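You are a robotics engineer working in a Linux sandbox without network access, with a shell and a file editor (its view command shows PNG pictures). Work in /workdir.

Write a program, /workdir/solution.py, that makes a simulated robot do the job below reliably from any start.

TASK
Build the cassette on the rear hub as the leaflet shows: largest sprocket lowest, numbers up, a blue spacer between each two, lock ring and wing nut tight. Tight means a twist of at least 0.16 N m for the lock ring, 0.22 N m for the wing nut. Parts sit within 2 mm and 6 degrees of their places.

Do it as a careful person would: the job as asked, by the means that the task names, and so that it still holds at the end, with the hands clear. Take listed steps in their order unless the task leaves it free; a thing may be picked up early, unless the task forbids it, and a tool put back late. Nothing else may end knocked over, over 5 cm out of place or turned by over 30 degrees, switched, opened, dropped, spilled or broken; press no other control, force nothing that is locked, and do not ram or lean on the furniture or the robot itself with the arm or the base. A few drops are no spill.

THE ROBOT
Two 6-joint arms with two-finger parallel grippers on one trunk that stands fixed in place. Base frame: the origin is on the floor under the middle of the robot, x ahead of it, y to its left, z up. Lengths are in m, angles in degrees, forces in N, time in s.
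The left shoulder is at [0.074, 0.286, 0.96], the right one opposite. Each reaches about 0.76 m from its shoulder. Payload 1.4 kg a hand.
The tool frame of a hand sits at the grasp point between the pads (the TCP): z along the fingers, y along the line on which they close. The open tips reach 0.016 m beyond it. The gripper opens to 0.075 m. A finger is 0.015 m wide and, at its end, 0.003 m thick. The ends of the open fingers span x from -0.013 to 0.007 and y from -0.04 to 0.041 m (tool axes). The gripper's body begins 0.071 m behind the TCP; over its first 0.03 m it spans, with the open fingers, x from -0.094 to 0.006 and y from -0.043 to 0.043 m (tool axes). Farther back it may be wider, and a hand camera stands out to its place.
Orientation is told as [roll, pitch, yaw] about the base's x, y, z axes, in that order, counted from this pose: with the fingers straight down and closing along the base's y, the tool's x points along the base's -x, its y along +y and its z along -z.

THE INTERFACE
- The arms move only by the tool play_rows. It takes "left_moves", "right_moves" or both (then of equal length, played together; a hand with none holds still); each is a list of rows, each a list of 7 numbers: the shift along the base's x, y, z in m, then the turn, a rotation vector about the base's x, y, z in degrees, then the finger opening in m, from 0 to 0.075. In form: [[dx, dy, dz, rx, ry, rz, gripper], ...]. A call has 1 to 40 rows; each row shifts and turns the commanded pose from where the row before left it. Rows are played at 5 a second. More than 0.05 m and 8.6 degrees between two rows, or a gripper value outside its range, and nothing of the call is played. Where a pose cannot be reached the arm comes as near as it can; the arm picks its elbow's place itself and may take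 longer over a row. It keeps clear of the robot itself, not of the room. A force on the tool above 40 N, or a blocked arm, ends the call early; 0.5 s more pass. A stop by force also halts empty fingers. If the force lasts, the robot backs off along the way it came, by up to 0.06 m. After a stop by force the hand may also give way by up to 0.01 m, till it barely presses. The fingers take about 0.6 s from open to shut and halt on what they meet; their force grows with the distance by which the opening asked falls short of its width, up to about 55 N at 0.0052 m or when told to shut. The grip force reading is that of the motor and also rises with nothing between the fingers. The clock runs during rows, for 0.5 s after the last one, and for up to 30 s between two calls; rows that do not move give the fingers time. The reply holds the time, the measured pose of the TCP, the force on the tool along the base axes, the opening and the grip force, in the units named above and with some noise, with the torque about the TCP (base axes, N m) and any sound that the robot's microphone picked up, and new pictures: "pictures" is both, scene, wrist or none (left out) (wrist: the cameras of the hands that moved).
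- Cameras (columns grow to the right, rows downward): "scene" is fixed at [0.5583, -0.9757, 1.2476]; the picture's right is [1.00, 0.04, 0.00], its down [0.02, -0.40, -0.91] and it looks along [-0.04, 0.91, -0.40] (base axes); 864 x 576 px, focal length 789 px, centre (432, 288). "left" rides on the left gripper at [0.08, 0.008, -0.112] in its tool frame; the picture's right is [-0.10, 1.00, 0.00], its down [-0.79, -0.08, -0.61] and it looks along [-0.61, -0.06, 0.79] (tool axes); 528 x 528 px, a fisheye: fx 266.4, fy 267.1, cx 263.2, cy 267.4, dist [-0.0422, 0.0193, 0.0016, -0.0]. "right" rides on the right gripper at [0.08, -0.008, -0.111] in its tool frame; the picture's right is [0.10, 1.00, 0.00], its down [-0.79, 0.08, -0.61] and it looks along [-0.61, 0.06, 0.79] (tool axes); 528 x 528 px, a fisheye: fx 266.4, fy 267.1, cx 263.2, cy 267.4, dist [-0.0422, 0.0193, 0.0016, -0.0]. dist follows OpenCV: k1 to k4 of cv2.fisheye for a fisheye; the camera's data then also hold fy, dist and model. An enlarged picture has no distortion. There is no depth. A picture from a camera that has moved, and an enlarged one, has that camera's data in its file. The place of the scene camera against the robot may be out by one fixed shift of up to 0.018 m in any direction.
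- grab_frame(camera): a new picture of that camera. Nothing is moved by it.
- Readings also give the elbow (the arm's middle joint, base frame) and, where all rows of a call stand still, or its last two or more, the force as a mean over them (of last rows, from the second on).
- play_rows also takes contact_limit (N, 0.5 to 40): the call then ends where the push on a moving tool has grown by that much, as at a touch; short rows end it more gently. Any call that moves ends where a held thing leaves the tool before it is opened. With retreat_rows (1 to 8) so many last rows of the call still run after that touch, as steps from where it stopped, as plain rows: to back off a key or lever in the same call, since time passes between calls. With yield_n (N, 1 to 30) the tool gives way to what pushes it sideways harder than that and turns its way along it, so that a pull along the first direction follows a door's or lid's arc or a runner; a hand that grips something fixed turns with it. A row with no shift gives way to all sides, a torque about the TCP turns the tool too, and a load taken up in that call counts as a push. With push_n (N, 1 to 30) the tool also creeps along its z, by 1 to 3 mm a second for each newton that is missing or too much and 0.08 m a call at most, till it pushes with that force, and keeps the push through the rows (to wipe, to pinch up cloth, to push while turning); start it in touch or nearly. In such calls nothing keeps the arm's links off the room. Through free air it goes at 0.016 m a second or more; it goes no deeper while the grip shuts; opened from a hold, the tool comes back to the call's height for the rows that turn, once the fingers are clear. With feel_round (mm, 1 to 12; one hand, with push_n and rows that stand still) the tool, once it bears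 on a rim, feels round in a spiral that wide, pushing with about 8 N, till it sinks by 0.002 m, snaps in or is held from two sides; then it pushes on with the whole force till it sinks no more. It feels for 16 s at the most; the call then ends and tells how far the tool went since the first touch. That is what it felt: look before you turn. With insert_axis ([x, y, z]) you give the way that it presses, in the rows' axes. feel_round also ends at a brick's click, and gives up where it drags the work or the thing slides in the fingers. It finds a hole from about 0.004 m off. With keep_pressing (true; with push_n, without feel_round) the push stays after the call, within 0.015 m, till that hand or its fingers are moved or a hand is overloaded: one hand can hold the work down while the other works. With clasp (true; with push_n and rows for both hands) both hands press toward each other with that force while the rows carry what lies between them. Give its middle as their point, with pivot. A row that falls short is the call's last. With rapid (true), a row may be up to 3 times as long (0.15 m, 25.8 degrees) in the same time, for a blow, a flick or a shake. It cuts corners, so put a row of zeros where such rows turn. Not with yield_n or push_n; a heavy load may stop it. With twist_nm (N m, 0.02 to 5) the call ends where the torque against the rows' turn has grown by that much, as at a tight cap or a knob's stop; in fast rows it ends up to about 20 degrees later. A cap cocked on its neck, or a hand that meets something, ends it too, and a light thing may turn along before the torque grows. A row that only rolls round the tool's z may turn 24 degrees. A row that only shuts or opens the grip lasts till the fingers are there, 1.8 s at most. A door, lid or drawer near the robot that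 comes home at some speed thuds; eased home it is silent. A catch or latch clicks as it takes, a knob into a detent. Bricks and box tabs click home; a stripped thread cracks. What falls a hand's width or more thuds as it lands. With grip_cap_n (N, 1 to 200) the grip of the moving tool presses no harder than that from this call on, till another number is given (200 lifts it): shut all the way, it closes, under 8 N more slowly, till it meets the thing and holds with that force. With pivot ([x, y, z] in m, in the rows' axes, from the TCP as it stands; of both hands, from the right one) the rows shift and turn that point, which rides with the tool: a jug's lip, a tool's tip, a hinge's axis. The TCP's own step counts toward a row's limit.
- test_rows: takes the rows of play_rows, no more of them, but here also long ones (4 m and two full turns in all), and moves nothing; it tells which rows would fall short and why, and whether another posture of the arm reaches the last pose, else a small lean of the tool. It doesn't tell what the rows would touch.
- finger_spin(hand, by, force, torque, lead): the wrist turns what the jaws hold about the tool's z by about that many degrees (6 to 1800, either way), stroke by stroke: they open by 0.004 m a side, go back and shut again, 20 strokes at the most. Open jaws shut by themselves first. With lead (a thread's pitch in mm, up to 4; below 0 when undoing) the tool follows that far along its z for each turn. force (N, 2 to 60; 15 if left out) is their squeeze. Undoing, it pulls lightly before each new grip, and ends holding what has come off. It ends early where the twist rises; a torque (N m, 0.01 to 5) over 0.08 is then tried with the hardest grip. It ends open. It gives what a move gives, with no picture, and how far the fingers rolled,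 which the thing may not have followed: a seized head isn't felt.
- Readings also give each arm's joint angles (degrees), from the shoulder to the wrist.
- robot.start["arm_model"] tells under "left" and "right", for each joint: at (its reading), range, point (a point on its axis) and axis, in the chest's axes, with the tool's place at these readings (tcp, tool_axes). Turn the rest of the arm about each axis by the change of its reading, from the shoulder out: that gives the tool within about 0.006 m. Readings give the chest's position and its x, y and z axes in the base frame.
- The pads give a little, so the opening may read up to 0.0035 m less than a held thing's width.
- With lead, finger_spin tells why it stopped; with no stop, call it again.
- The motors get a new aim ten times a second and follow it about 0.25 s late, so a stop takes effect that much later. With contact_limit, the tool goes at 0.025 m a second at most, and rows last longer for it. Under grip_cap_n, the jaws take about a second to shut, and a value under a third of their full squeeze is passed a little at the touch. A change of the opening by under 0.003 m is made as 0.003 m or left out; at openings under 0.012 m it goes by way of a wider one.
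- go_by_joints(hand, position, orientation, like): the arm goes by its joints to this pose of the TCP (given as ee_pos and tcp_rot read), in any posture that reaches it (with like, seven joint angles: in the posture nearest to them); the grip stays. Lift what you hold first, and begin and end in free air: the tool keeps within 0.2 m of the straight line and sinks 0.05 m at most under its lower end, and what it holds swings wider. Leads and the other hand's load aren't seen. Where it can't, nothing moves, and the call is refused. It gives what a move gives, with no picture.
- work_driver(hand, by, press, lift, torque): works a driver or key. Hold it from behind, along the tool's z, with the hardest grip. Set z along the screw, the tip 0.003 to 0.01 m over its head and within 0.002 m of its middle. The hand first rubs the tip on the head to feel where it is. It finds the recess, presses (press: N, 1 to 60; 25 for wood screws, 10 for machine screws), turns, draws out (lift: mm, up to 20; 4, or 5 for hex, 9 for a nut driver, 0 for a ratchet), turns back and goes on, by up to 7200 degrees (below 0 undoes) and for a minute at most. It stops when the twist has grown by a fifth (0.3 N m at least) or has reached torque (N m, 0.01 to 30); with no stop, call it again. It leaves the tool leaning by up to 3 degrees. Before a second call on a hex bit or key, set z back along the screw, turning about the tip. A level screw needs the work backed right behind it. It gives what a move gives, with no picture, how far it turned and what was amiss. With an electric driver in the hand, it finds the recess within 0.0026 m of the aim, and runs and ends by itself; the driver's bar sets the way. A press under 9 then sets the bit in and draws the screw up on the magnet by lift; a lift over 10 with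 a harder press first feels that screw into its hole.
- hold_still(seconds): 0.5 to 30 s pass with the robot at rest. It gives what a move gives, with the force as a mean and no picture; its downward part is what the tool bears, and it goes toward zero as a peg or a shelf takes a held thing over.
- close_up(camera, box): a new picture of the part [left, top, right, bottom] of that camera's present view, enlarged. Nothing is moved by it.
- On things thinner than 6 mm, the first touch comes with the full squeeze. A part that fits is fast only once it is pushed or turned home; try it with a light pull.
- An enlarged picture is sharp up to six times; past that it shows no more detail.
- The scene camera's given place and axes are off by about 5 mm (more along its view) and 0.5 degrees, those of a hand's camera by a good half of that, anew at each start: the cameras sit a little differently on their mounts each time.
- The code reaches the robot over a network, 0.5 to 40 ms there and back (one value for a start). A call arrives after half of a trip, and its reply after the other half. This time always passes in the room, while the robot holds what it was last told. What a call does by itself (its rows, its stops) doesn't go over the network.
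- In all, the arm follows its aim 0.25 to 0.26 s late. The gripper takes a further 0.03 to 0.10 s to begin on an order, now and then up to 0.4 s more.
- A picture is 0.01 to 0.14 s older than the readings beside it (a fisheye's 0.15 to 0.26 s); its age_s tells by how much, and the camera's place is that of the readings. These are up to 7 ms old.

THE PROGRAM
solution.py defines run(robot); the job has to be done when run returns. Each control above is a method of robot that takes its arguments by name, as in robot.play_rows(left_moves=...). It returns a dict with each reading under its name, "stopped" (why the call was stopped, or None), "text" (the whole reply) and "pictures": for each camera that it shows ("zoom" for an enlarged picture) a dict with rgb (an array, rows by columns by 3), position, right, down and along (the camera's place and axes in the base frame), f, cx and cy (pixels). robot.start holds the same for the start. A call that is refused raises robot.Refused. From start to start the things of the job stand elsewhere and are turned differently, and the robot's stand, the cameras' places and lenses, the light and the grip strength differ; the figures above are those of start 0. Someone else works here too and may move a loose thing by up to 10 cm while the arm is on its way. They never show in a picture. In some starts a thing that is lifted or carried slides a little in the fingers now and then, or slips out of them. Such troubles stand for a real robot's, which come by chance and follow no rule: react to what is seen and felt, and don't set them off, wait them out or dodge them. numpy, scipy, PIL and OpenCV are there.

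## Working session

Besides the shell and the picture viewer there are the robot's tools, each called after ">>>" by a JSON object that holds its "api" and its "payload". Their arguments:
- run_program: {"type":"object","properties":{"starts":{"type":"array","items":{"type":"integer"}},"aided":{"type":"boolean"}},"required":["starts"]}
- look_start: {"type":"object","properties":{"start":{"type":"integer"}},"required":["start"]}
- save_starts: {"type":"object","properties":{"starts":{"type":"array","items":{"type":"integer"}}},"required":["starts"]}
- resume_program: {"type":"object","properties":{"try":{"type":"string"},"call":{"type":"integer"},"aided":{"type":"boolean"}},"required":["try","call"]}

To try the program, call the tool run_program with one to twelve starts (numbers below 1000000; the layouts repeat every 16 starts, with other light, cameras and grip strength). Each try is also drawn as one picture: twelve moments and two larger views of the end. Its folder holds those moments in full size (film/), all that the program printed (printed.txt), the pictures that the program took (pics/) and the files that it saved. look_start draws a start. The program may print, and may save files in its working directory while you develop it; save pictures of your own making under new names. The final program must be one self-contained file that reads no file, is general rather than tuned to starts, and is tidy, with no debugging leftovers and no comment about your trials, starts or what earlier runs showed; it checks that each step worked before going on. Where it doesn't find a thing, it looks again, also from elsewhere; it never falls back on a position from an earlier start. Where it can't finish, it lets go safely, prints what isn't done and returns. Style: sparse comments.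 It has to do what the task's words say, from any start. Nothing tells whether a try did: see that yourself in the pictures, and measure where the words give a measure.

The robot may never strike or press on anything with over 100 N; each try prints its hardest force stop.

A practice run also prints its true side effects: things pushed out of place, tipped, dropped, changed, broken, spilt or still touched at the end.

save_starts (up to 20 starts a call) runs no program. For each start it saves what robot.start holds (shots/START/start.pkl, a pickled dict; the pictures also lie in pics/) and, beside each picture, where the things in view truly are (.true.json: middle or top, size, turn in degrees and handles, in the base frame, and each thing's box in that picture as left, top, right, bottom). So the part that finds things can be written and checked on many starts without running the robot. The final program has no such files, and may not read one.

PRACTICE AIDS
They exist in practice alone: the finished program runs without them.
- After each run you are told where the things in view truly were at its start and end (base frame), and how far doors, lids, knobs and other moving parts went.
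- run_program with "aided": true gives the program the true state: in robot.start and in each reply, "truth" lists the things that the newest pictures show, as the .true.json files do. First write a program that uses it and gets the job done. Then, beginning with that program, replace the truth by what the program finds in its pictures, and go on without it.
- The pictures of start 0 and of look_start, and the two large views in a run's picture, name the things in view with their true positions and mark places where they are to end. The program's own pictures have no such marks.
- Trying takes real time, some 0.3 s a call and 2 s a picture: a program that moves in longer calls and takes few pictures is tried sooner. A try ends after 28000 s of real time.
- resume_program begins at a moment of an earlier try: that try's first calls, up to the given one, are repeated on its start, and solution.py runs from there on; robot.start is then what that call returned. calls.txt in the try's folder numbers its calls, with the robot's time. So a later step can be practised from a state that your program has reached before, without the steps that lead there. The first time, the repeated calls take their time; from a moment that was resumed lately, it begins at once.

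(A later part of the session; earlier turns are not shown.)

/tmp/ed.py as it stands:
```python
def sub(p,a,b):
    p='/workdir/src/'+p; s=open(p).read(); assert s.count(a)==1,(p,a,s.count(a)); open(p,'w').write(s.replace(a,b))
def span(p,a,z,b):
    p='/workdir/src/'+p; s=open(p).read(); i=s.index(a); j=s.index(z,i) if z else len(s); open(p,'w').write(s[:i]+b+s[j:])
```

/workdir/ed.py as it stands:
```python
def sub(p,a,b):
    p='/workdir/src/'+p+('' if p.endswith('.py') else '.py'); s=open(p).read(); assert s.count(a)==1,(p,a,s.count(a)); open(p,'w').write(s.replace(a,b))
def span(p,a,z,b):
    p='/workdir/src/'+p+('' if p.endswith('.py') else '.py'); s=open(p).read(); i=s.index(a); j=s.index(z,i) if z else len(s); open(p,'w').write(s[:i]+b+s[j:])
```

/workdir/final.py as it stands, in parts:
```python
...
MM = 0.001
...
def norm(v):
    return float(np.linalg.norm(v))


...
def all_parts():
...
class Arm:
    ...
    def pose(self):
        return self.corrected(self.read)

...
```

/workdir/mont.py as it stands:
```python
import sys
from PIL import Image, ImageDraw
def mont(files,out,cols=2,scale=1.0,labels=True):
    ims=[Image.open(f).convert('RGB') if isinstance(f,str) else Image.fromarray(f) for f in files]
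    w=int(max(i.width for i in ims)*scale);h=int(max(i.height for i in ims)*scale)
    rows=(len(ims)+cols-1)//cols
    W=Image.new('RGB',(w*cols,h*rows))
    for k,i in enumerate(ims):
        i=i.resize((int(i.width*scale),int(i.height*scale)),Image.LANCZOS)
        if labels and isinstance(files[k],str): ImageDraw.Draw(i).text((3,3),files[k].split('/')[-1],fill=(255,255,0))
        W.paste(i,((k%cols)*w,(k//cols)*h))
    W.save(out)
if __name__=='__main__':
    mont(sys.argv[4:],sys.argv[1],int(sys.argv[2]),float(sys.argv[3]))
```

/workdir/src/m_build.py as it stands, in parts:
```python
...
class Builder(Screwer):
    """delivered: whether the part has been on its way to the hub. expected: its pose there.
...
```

```bash
cd /workdir; grep -E "=====|SEAT|SPOIL|nudge|TROUBLE|MISS|NOT ON|RESULT|Error|BACK|spoil w" runs/053_start497/log.txt | cut -c1-130
```

```text
[p1 1237.0s] ===== 14-tooth sprocket right lean 48 yaw 0.0 slant 0
[p11 1305.9s] SEAT 14-tooth sprocket [-0.23  0.24 -0.11] yaw 0.5 tilt [-0.15  0.25]
[p11 1305.9s] ===== spacer right lean 48 yaw 130 slant 0
[p19 1351.0s]   MISS 0
[p20 1362.3s]   MISS 1
[p25 1392.2s] SEAT spacer [ 2.37 -2.49  3.12] yaw 130.1 tilt [9.67 5.88]
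[p25 1392.2s] ===== nudge right lean 45 along 0.00
[p27 1418.1s]   nudge w 41.0 [ 0.93 -2.16 -5.02] [1.2 0.3 0.5]
[p27 1420.3s]   nudged [-2.22  0.02 -4.86] [ 3.7  3.2 -0.1]
[p28 1433.0s] SEAT spacer [-0.27  0.28 -0.3 ] yaw 130.3 tilt [-0.19  0.18]
[p30 1450.0s] spoil w 0.0387
[p30 1459.8s] SPOILT spacer 199 0.004
[p33 1464.3s] SEAT spacer [-1.28 -0.66  0.84] yaw 130.1 tilt [ 6.95 -8.36]
[p33 1464.3s] ===== nudge left lean 35 along 0.00
[p35 1483.7s]   nudge w 40.6 [-3.95 -3.56 -5.25] [-2.1  0.8  0.4]
[p35 1485.8s]   nudged [-2.28 -1.7  -5.07] [ 5.9 -1.6  2.2]
[p36 1491.8s] SEAT spacer [ 0.11 -0.11 -0.17] yaw 130.0 tilt [-0.19 -0.01]
[p38 1511.7s] spoil w 0.0396
[p38 1521.5s] SPOILT spacer 336 0.006
[p42 1525.4s] SEAT spacer [ 3.17 -3.36  3.36] yaw 130.0 tilt [9.13 7.42]
[p42 1525.4s] ===== nudge right lean 45 along 0.00
[p44 1552.0s]   nudge w 41.0 [ 2.   -4.02 -5.03] [-0.5  1.3  0.6]
[p44 1554.2s]   nudged [-1.16  0.65 -5.48] [-4.6 -3.1  0.4]
[p45 1566.9s] SEAT spacer [-0.08  0.09 -0.26] yaw 130.2 tilt [-0.27  0.13]
[p47 1586.4s] spoil w 0.0396
[p47 1598.1s] SPOILT spacer 113 0.003
[p49 1602.1s] SEAT spacer [-2.23  2.2   3.5 ] yaw 130.2 tilt [-7.43 -8.44]
[p49 1602.1s] ===== nudge right lean 45 along 0.00
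[p51 1631.0s]   nudge w 40.3 [-2.58  2.71 -5.56] [-2.2 -1.2 -0.5]
[p51 1633.2s]   nudged [-2.23  2.82 -5.67] [-0.4 -0.5  0.9]
[p53 1642.8s] SEAT spacer [-2.54  2.52  3.76] yaw 130.3 tilt [-7.83 -7.13]
[p53 1642.8s] ===== nudge left lean 40 along 0.50
[p55 1671.8s]   nudge w 40.0 [-1.17  4.08 -5.67] [-1.9  1.6 -0.3]
[p55 1673.9s]   nudged [ 1.93  1.08 -5.54] [ 6.8 -4.1  1.4]
[p56 1682.7s] SEAT spacer [ 0.08 -0.08 -0.16] yaw 130.0 tilt [-0.25  0.03]
[p58 1704.8s] spoil w 0.0345
[p60 1730.1s] spoil w 0.0386
[p60 1740.0s] SPOILT spacer 27 0.006
[p64 1743.3s] SEAT spacer [ 3.9  -1.55  5.9 ] yaw 130.3 tilt [-0.98 12.04]
[p64 1743.3s] ===== nudge left lean 45 along 0.17
[p66 1767.5s]   nudge w 40.7 [ 7.82  0.66 -5.79] [-1.2  0.5  0.6]
[p66 1769.6s]   nudged [ 0.84  1.51 -5.89] [-1.3  1.   0.2]
[p67 1777.1s] SEAT spacer [-0.05  0.05 -0.47] yaw 130.5 tilt [-0.19  0.11]
[p69 1796.1s] spoil w 0.0387
[p69 1805.9s] SPOILT spacer 164 0.003
[p72 1809.7s] SEAT spacer [-1.3   0.89  1.16] yaw 130.4 tilt [ 3.93 -9.77]
[p72 1809.7s] ===== nudge left lean 40 along 0.00
[p74 1829.6s]   nudge w 40.3 [-3.42 -1.57 -5.4 ] [-2.  1.  1.]
[p74 1831.7s]   nudged [-2.08 -1.48 -5.76] [-0.8  0.9  3. ]
[p75 1837.9s] SEAT spacer [ 0.06 -0.07 -0.25] yaw 130.5 tilt [-0.23  0.16]
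[p75 1837.9s] ===== 12-tooth sprocket right lean 48 yaw 160.0 slant 0
[p84 1889.4s]   MISS 0
[p86 1918.5s] SEAT 12-tooth sprocket [-0.1   0.1  -0.27] yaw 159.4 tilt [-0.24  0.14]
[p88 1936.5s] spoil w 0.0513
[p88 1946.4s] SPOILT 12-tooth sprocket 100 0.004
[p90 1950.2s] SEAT 12-tooth sprocket [-2.46  2.46  3.93] yaw 157.9 tilt [-9.06 -1.73]
[p90 1950.2s] ===== nudge left lean 40 along 0.00
[p92 1967.7s]   nudge w 51.7 [-3.73  2.95 -5.38] [-2.   0.8 -0.3]
[p92 1969.9s]   nudged [ 0.69 -1.46 -5.53] [-5.9  6.1 -0.9]
[p94 1976.8s] SEAT 12-tooth sprocket [-4.05  3.93  2.77] yaw 148.1 tilt [-9.4  -4.97]
[p94 1976.8s] ===== nudge right lean 45 along 0.34
[p96 2002.7s]   nudge w 51.6 [-2.77  4.84 -5.43] [-1.2 -0.9 -0.1]
[p96 2004.9s]   nudged [-1.9   3.78 -5.94] [-0.6  0.4  0.9]
[p98 2014.5s] SEAT 12-tooth sprocket [-3.52  3.44  2.77] yaw 148.6 tilt [-8.44 -3.8 ]
[p98 2014.5s] ===== 12-tooth sprocket left lean 44 yaw 160.0 slant 0
[p107 2058.1s]   MISS 0
[p109 2072.7s]   MISS 1
[p110 2081.4s]   MISS 2
[p111 2095.8s]   MISS 3
[p113 2120.0s] SEAT 12-tooth sprocket [-0.06  0.06 -0.07] yaw 159.8 tilt [-0.14  0.14]
[p115 2148.2s] spoil w 0.0513
[p115 2154.3s] SPOILT 12-tooth sprocket 237 0.006
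[p118 2156.6s] SEAT 12-tooth sprocket [-0.5  -3.46 -1.09] yaw 158.5 tilt [ 9.61 -5.32]
[p118 2156.6s] ===== nudge left lean 35 along 0.00
[p120 2176.7s]   nudge w 52.4 [-3.74 -4.92 -5.03] [ 0.2 -0.7  0.3]
[p120 2178.8s]   nudged [-2.24 -3.36 -4.39] [ 5.9 -3.2  1.2]
[p123 2184.4s] SEAT 12-tooth sprocket [-0.63 -2.57 -1.34] yaw 161.3 tilt [ 9.54 -5.44]
[p123 2184.4s] ===== nudge left lean 40 along 0.64
[p125 2213.6s]   nudge w 31.5 [-0.02 -4.31 -2.55] [-0.7  0.9 -0.3]
[p125 2215.8s]   nudged [-0.09 -3.92 -3.08] [-0.3 -1.   3.3]
[p128 2222.2s] SEAT 12-tooth sprocket [-7.05 -3.54 -1.26] yaw 158.1 tilt [ 5.77 -9.99]
[p128 2222.2s] ===== 12-tooth sprocket left lean 36 yaw 200.0 slant 0
[p137 2261.8s]   MISS 0
[p139 2280.8s] SEAT 12-tooth sprocket [ 0.1  -0.1  -0.15] yaw -162.3 tilt [-0.15  0.14]
[p141 2296.6s] spoil w 0.0513
[p141 2302.5s] SPOILT 12-tooth sprocket 14 0.003
[p142 2305.3s] SEAT 12-tooth sprocket [ 0.28 -0.28  4.66] yaw -161.8 tilt [-4.75  5.93]
[p142 2305.3s] ===== nudge left lean 40 along 0.00
[p144 2320.1s]   nudge w 57.3 [ 2.05  2.38 -7.41] [-1.5 -0.3 -0.5]
[p144 2322.2s]   nudged [ 2.09  1.79 -7.14] [-4.5  1.7 -0.4]
[p146 2327.5s] SEAT 12-tooth sprocket [0.68 0.41 4.36] yaw -159.9 tilt [-4.97  5.88]
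[p146 2327.5s] ===== nudge left lean 35 along 0.64
[p148 2345.8s]   nudge w 52.0 [ 4.35  3.57 -5.33] [-1.3  0.3  1. ]
[p148 2347.9s]   nudged [ 2.49  1.96 -4.38] [ 7.8 -4.1  2.1]
[p150 2354.1s] SEAT 12-tooth sprocket [0.88 0.65 4.19] yaw -156.4 tilt [-5.85  6.07]
[p150 2354.1s] ===== 12-tooth sprocket right lean 48 yaw 200.0 slant 0
[p162 2425.1s] SEAT 12-tooth sprocket [-0.08  0.08 -0.04] yaw -162.1 tilt [-0.23  0.23]
[p162 2425.1s] RESULT 16
```

```bash
cd /workdir && grep -n "lies_askew\|def nudge\|nudges" -n src/*.py && sed -n '/def lies_askew/,/^    def [a-m]/p' src/i_fit.py | head -120
```

```text
src/i_fit.py:95:    def lies_askew(self, pose):
src/i_fit.py:99:    def nudge(self, pose):
src/m_build.py:8:    nudges: tells, time by time, whether a part that lies askew is nudged rather than lifted off.
src/m_build.py:11:    delivered, expected, nudges = False, None, None
src/m_build.py:89:            elif self.lies_askew(centred) and next(self.nudges):
src/m_build.py:117:        self.nudges = itertools.cycle((True, True, False))
    def lies_askew(self, pose):
        """Whether the part leans on the freehub's top, so low over the stack that it will drop on once it is centred."""
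        return -6.5 * MM < self.part.seat < 0 and 3.5 < pose.tilt < 20 and norm(pose.p[:2]) < 0.014

    def nudge(self, pose):
        """Takes the part lightly as it lies, draws its low side in against the freehub and lets it drop."""
        part, room, inward = self.part, Room(self.table, [], []), -unit(pose.R[:, 2] * [1, 1, 0])
        low = flat(np.r_[pose.p[:2], self.floor(part.radius) + MM])
        holds = [cross_hold(part, azimuth(inward) + turn, lean) for turn in range(0, 360, 10) for lean in range(20, 56, 5)]

        def dislike(arm, poses, opening):
            return self.dislike(arm, room, poses, opening) + 30 * (abs(poses[0].R[:, 1] @ self.hub.R @ inward) + poses[0].R[2, 2])

        choices = [([self.hub @ low @ hold.tool], hold.opening, hold) for hold in holds]
        rated = [(*easiest(arm, room, choices, functools.partial(dislike, arm)), arm) for arm in self.arms.values()]
        _, hold, arm = min(rated, key=lambda r: r[0])
        if hold is None:
            raise Failed(f"the {part.name} lies out of reach")
        log('===== nudge', arm.name, 'lean %.0f' % np.degrees(np.arccos(-hold.tool.R[2, 2])), 'along %.2f' % abs(hold.tool.R[:, 1] @ inward))
        self.arm, self.hold, self.held = arm, hold, hold.tool.inv
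        self.tried.append((arm, self.hub @ low @ hold.tool))
        arm.grip(hold.opening)
        self.approach(self.tool_for(low))
        for radius, height in ((0.012 if arm.name in self.sites else 0.03, 0.016), (5 * MM, 6 * MM)):
            self.see_site(arm.close_up(self.site @ HEAD, radius + 5 * MM), radius, self.site @ pose)
            arm.settle(self.tool_for(low.shifted(height * Z)))
        arm.sink(arm.pose.p[2] - self.tool_for(low).p[2])
        arm.grip(0, 8)
        log('  nudge w %.1f' % (arm.width * 1000), (self.site.inv @ arm.pose @ self.held).p * 1000, arm.force)
        arm.trace([self.pushing(flat(low.p * [share, share, 1]), pull * inward - press * Z) for share, pull, press in
                   ramp((1, 0, 0), (0, 0, 0.5, 3), (0, 2, 0.5, 3), (0, 0.5, 0.5, 2))])
        log('  nudged', (self.site.inv @ arm.pose @ self.held).p * 1000, arm.force)
        self.let_go()

    def observe(self, guesses, radius, turned=False):
        """The part's fit in the hub's frame, as the left camera sees it from its post, or None."""
        eye, arm, part, stack = self.arms["left"], self.arms["right"], self.part, self.stack()
        arm.rest()
        hub = self.watch()
        view = eye.close_up(hub @ np.vstack([HEAD, guesses[0] @ part.hull]), 0.01)
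        hands = [eye.blind(), (hand_shape(arm.width), hub @ self.sites.get("right", self.hub).inv @ arm.pose)]
        guesses, others = [hub @ guess for guess in guesses], [*hands, (stack, hub)]
        toothed = isinstance(part, Sprocket)
        fit = None if turned and toothed else locate([view], part.shape, guesses, radius, (4, 4, 4), others, tries=5)
        if toothed and (turned or fit.score < 0.8):
            starts = [turn for guess in (guesses if turned else [fit.pose]) for turn in part.turned(guess, apart=2.5 * MM)]
            other = part.find([view], starts, radius, 4, others)
            other.pose = part.nearest(other.pose, guesses[0])
            fit = other if turned or other.score > fit.score + 0.06 else fit
        under = locate([view], stack, [hub], 4 * MM, (0.01, 0.01, 0.3), [*hands, (part.shape, fit.pose)], rise=0.002 * MM)
        log('  eye', '%.2f %.2f' % (fit.score, under.score), brief(under.pose.inv @ fit.pose), 'hub', (hub.inv @ under.pose).p * 1000, arm.force)
        if fit.score < GOOD or not part.has_colour(view, fit.pose):
            return None
        fit.pose = under.pose.inv @ fit.pose
        return fit

    def on_axis(self, pose, arm=None):
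        """The pose slid toward the hub's axis along the line of sight from the post or an arm, as far as that may be out."""
        eye, hub = (arm, self.site) if arm else (self.arms["left"], self.hub)
        ray = unit(pose.p - hub.inv @ eye.pose @ eye.mount.p)
        return pose.shifted(ray * np.clip(-(pose.p[:2] @ ray[:2]) / (ray[:2] @ ray[:2]), -4 * MM, 4 * MM))
```

```bash
cd /workdir && cat final.sh
```

```text
#!/bin/sh
# final.sh : build the clean solution.py
cd /workdir; cat src/[a-x]_*.py | grep -vE '^\s*log\(' > final.py
python3 - <<'P'
import ast,re
s=open('/workdir/final.py').read(); t=ast.parse(s)
print('lines',s.count('\n'),'longest',max(map(len,s.split('\n'))),'leftovers',re.findall(r'(?<![\w.])(?:log|brief|record|open)\(',s))
for f in ast.walk(t):
    if isinstance(f,ast.FunctionDef):
        st={n.id for n in ast.walk(f) if isinstance(n,ast.Name) and isinstance(n.ctx,ast.Store)}|{a.arg for a in f.args.args}
        ld={n.id for n in ast.walk(f) if isinstance(n,ast.Name) and isinstance(n.ctx,ast.Load)}
        u=st-ld-{'_','self'}
        if u: print('unused in',f.name,u)
names={n.name for n in ast.walk(t) if isinstance(n,(ast.FunctionDef,ast.ClassDef))}|{n.id for a in t.body if isinstance(a,ast.Assign) for x in a.targets for n in ast.walk(x) if isinstance(n,ast.Name)}|{n.attr for n in ast.walk(t) if isinstance(n,ast.Attribute) and isinstance(n.ctx,ast.Store)}
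used={n.id for n in ast.walk(t) if isinstance(n,ast.Name) and isinstance(n.ctx,ast.Load)}|{n.attr for n in ast.walk(t) if isinstance(n,ast.Attribute) and isinstance(n.ctx,ast.Load)}
print('never used',sorted(n for n in names-used if not n.startswith('__')))
P
[ "$1" = go ] && cp final.py solution.py; true
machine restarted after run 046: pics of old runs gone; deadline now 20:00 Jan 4
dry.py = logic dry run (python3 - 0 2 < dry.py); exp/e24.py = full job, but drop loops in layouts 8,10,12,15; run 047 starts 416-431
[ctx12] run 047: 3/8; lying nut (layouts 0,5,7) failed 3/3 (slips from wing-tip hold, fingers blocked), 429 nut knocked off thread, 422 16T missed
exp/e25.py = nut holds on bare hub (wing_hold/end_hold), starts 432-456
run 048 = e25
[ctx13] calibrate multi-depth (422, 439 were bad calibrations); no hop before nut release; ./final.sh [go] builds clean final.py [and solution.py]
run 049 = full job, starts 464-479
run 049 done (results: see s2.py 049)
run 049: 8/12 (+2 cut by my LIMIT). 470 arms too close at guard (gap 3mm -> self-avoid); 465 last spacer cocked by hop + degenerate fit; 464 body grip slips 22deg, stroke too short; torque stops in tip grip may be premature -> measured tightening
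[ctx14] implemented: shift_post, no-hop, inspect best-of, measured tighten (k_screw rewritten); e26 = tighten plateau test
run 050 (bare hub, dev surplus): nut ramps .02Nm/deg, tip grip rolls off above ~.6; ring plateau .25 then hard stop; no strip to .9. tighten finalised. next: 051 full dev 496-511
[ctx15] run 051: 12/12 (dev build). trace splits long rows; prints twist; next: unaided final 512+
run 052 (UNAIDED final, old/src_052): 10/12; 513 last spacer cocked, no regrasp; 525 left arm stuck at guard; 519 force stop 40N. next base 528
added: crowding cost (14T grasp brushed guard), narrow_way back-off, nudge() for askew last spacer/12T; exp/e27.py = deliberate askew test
```

```bash
cd /workdir && cat src/m_build.py
```

```text
# ---------------------------------------------------------------- the job

class Builder(Screwer):
    """delivered: whether the part has been on its way to the hub. expected: its pose there.

    nudges: tells, time by time, whether a part that lies askew is nudged rather than lifted off.
    """

    delivered, expected, nudges = False, None, None

    def fetch(self):
        """Takes the part from where it lies and lets it go on the hub; gives the pose that it should have there."""
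        part = self.part
        for self.give in (0, 6 * MM, 14 * MM):
            if self.plan():
                break
            if self.move_within_reach():
                return None
        else:
            self.lose_sight()
            raise Stuck(f"no arm can bring the {part.name} to the hub")
        log('=====', part.name, self.arm.name, 'lean %.0f' % np.degrees(np.arccos(-self.hold.tool.R[2, 2])), 'yaw', self.yaw, 'slant', self.slant)
        self.pick()
        self.delivered = True
        self.bring()
        if is_wide(part) or self.slant:
            return self.hang()
        self.put_on()
        self.let_go()
        return self.at(part.thread.start if part.thread else part.seat)

    def places_to_look(self):
        """Sets of poses that the part may have on the hub, the likeliest first."""
        part = self.part
        if self.expected:
            yield [self.expected]
        if part.thread:
            yield [turn for z in (part.seat, part.thread.start) for turn in part.turned(flat(z * Z), apart=2.5 * MM)]
        for first, last in ((-50, 50), (50, 180), (180, 310)) if not part.mouth else ():
            side, tilts = self.plan_side(), np.arange(4, min(self.hanging(0).tilt + 13, 53), 5)
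            yield [self.hanging(side + turn, tilt) for tilt in tilts[::-1] for turn in np.arange(first, last, 260 / tilt)]
        yield [flat(z * Z, self.yaw).turned(10 * axis) for z in np.linspace(part.seat, part.mouth, 5) for axis in (0 * Z, *RING)]
        if part.radius < 0.015:
            yield [flat(0.015 * way + self.floor(0.015) * Z, self.yaw) for way in RING]
        for tilt in (20, 35, 50) if part.thread else ():
            yield [turn.turned(tilt * axis) for turn in part.turned(self.at(part.mouth - MM), 15, 2.5 * MM)
                   for axis in heading(np.arange(0, 360, 600 / tilt))]

    def is_seated(self, pose):
        return self.on_axis(pose).p[2] < self.part.seat + 1.3 * MM and pose.tilt < 3.5

    def inspect(self):
        """The part's pose in the hub's frame, or None if it is not on the hub."""
        fits = []
        for guesses in self.places_to_look():
            fit = self.observe(guesses, 7 * MM, turned=True)
            if fit and self.on_axis(fit.pose).p[2] > self.part.seat - 2 * MM:
                fits.append(fit)
                if fit.score > 0.62 or is_wide(self.part) and self.is_seated(fit.pose):
                    break
        return max(fits, key=lambda fit: fit.score).pose if fits else None

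    def search_bench(self):
        near, self.last_seen = self.last_seen, None
        self.survey([part for part in self.to_do if part.pose is None], near)

    def advance(self):
        """Takes the next step with the part; tells whether it is in its place."""
        part = self.part
        if part.pose is not None:
            self.expected = self.fetch()
            return False
        found = self.inspect() if self.delivered else None
        if found is None:
            log('NOT ON HUB')
            self.search_bench()
            return False
        centred = self.on_axis(found)
        log('SEAT', part.name, brief(centred.shifted(-part.seat * Z)))
        if part.thread and self.is_on_thread(centred):
            centred = self.screw(flat(centred.p[2] * Z, centred.yaw))
        elif part.thread or not self.is_seated(found):
            self.expected = found
            if is_wide(part):
                self.lay_on(found)
                self.expected = self.at(part.seat)
            elif self.lies_askew(centred) and next(self.nudges):
                self.nudge(found)
                self.expected = flat(part.seat * Z, found.yaw)
            else:
                part.pose = self.hub @ found
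            return False
        part.place = flat(part.seat * Z, centred.yaw)
        return True

    def free_hand(self):
        """Lets go of whatever is held, where that does no harm, and draws back."""
        arm = self.arm
        if arm is None:
            return
        arm.rest_aim()
        if len(arm.load):
            self.last_seen = arm.pose.p
        if len(arm.load) and self.hold.by_faces:
            return self.draw_out()
        if len(arm.load) and arm.width > self.hold.width - 8 * MM:
            at = self.site.inv @ arm.pose @ self.held
            if at.p[2] > AXLE_TOP + 5 * MM or norm(at.p[:2]) > 0.02:
                return self.put_down(self.source)
        arm.release(max(arm.opening, self.hold.opening))
        arm.withdraw(ABOVE, 0.3)

    def mount(self, part):
        self.part, self.expected, self.delivered, self.tried, failures, clear = part, None, False, [], 0, True
        self.nudges = itertools.cycle((True, True, False))
        for _ in range(30):
            try:
                if not clear:
                    self.free_hand()
                    if self.delivered:
                        self.check_hub()
                    clear = True
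                if self.advance():
                    self.built.append(part)
                    return
            except Failed as trouble:
                log('TROUBLE', trouble)
                failures, clear = failures + trouble.weight, False
                if failures > 11:
                    raise
        raise Failed(f"the {part.name} does not stay in its place")

    def stand_back(self):
        for move in (self.free_hand, *[functools.partial(self.park, arm) for arm in self.arms.values()]):
            try:
                move()
            except Failed as trouble:
                print("Cannot stand back:", trouble)


def run(robot):
    builder = Builder(robot)
    try:
        builder.survey(builder.parts)
        for part in builder.parts:
            builder.mount(part)
        print("The cassette is built.")
    except Exception as trouble:
        print(f"Stopped: {trouble}. Not done:", ", ".join(part.name for part in builder.to_do))
    builder.stand_back()
```

```bash
cd /workdir && python3 - <<'E'
exec(open('/workdir/ed.py').read())
sub('i_fit.py','''        """Whether the part leans on the freehub's top, so low over the stack that it will drop on once it is centred."""
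        return -6.5 * MM < self.part.seat < 0 and 3.5 < pose.tilt < 20 and norm(pose.p[:2]) < 0.014
''','''        """Whether a plain ring leans on the freehub's top, so low over the stack that it will drop on once it is centred."""
        part = self.part
        return not part.period and -6.5 * MM < part.seat < 0 and 3.5 < pose.tilt < 20 and norm(pose.p[:2]) < 0.014
''')
E
cat > /tmp/f.py <<'E'
from dev import *
b=Builder.__new__(Builder)
import inspect
ps=make_parts() if 'make_parts' in globals() else None
print([n for n in globals() if 'part' in n.lower()])
E
timeout 100 python3 - < /tmp/f.py; grep -n "self.parts *=" src/*.py
```

```text
['Part', 'all_parts']
```

```bash
cd /workdir && cat > /tmp/f.py <<'E'
from dev import *
for p in all_parts(): print(p.name, p.period, round(p.seat*1000,1), (not p.period and -6.5*MM<p.seat<0))
E
timeout 100 python3 - < /tmp/f.py
```

```text
spoke guard 0.0 -38.0 False
32-tooth sprocket 11.25 -36.0 False
spacer 0.0 -34.2 False
28-tooth sprocket 12.857142857142858 -31.3 False
spacer 0.0 -29.5 False
24-tooth sprocket 15.0 -26.5 False
spacer 0.0 -24.8 False
21-tooth sprocket 17.142857142857142 -21.8 False
spacer 0.0 -20.0 False
18-tooth sprocket 20.0 -17.1 False
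spacer 0.0 -15.3 False
16-tooth sprocket 22.5 -12.3 False
spacer 0.0 -10.6 False
14-tooth sprocket 25.714285714285715 -7.6 False
spacer 0.0 -5.8 True
12-tooth sprocket 30.0 -2.9 False
lock ring 12 1.3 False
sleeve 0 -8.5 False
washer 0.0 17.0 False
wing nut 180 19.0 False
```

```bash
cd /workdir && (time timeout 560 python3 - 0 6 7 < dry.py) 2>&1 | tail -30
```

```text
The lock ring is tightened to 0.50 N m.
The wing nut is tightened to 0.50 N m.
0 20 t 1398 calls 975  {} ['STROKES left 45 100', 'TROUBLE the lock ring does not go on']
The lock ring is tightened to 0.50 N m.
The wing nut is tightened to 0.50 N m.
6 20 t 1343 calls 999  {} ['STROKES left 25 60', 'STROKES left 35 100', 'STROKES left 45 130', 'TROUBLE the lock ring does not go on']
The lock ring is tightened to 0.50 N m.
The wing nut is tightened to 0.50 N m.
7 20 t 1249 calls 866  {} ['STROKES left 10 190', 'TROUBLE the lock ring does not go on']

real	0m31.993s
user	0m31.930s
sys	0m0.149s
```

```bash
cd /workdir && ./final.sh go && python3 -m pyflakes solution.py 2>&1 | head; python3 -c "import ast,sys; ast.parse(open('/workdir/solution.py').read())"; cp -r src old/src_054; cp solution.py old/solution_054.py; df -h /workdir | tail -1
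```

```text
lines 2238 longest 130 leftovers []
never used []
python3.13: No module named pyflakes
/dev/vda        252G   11G   71G  13% /
```

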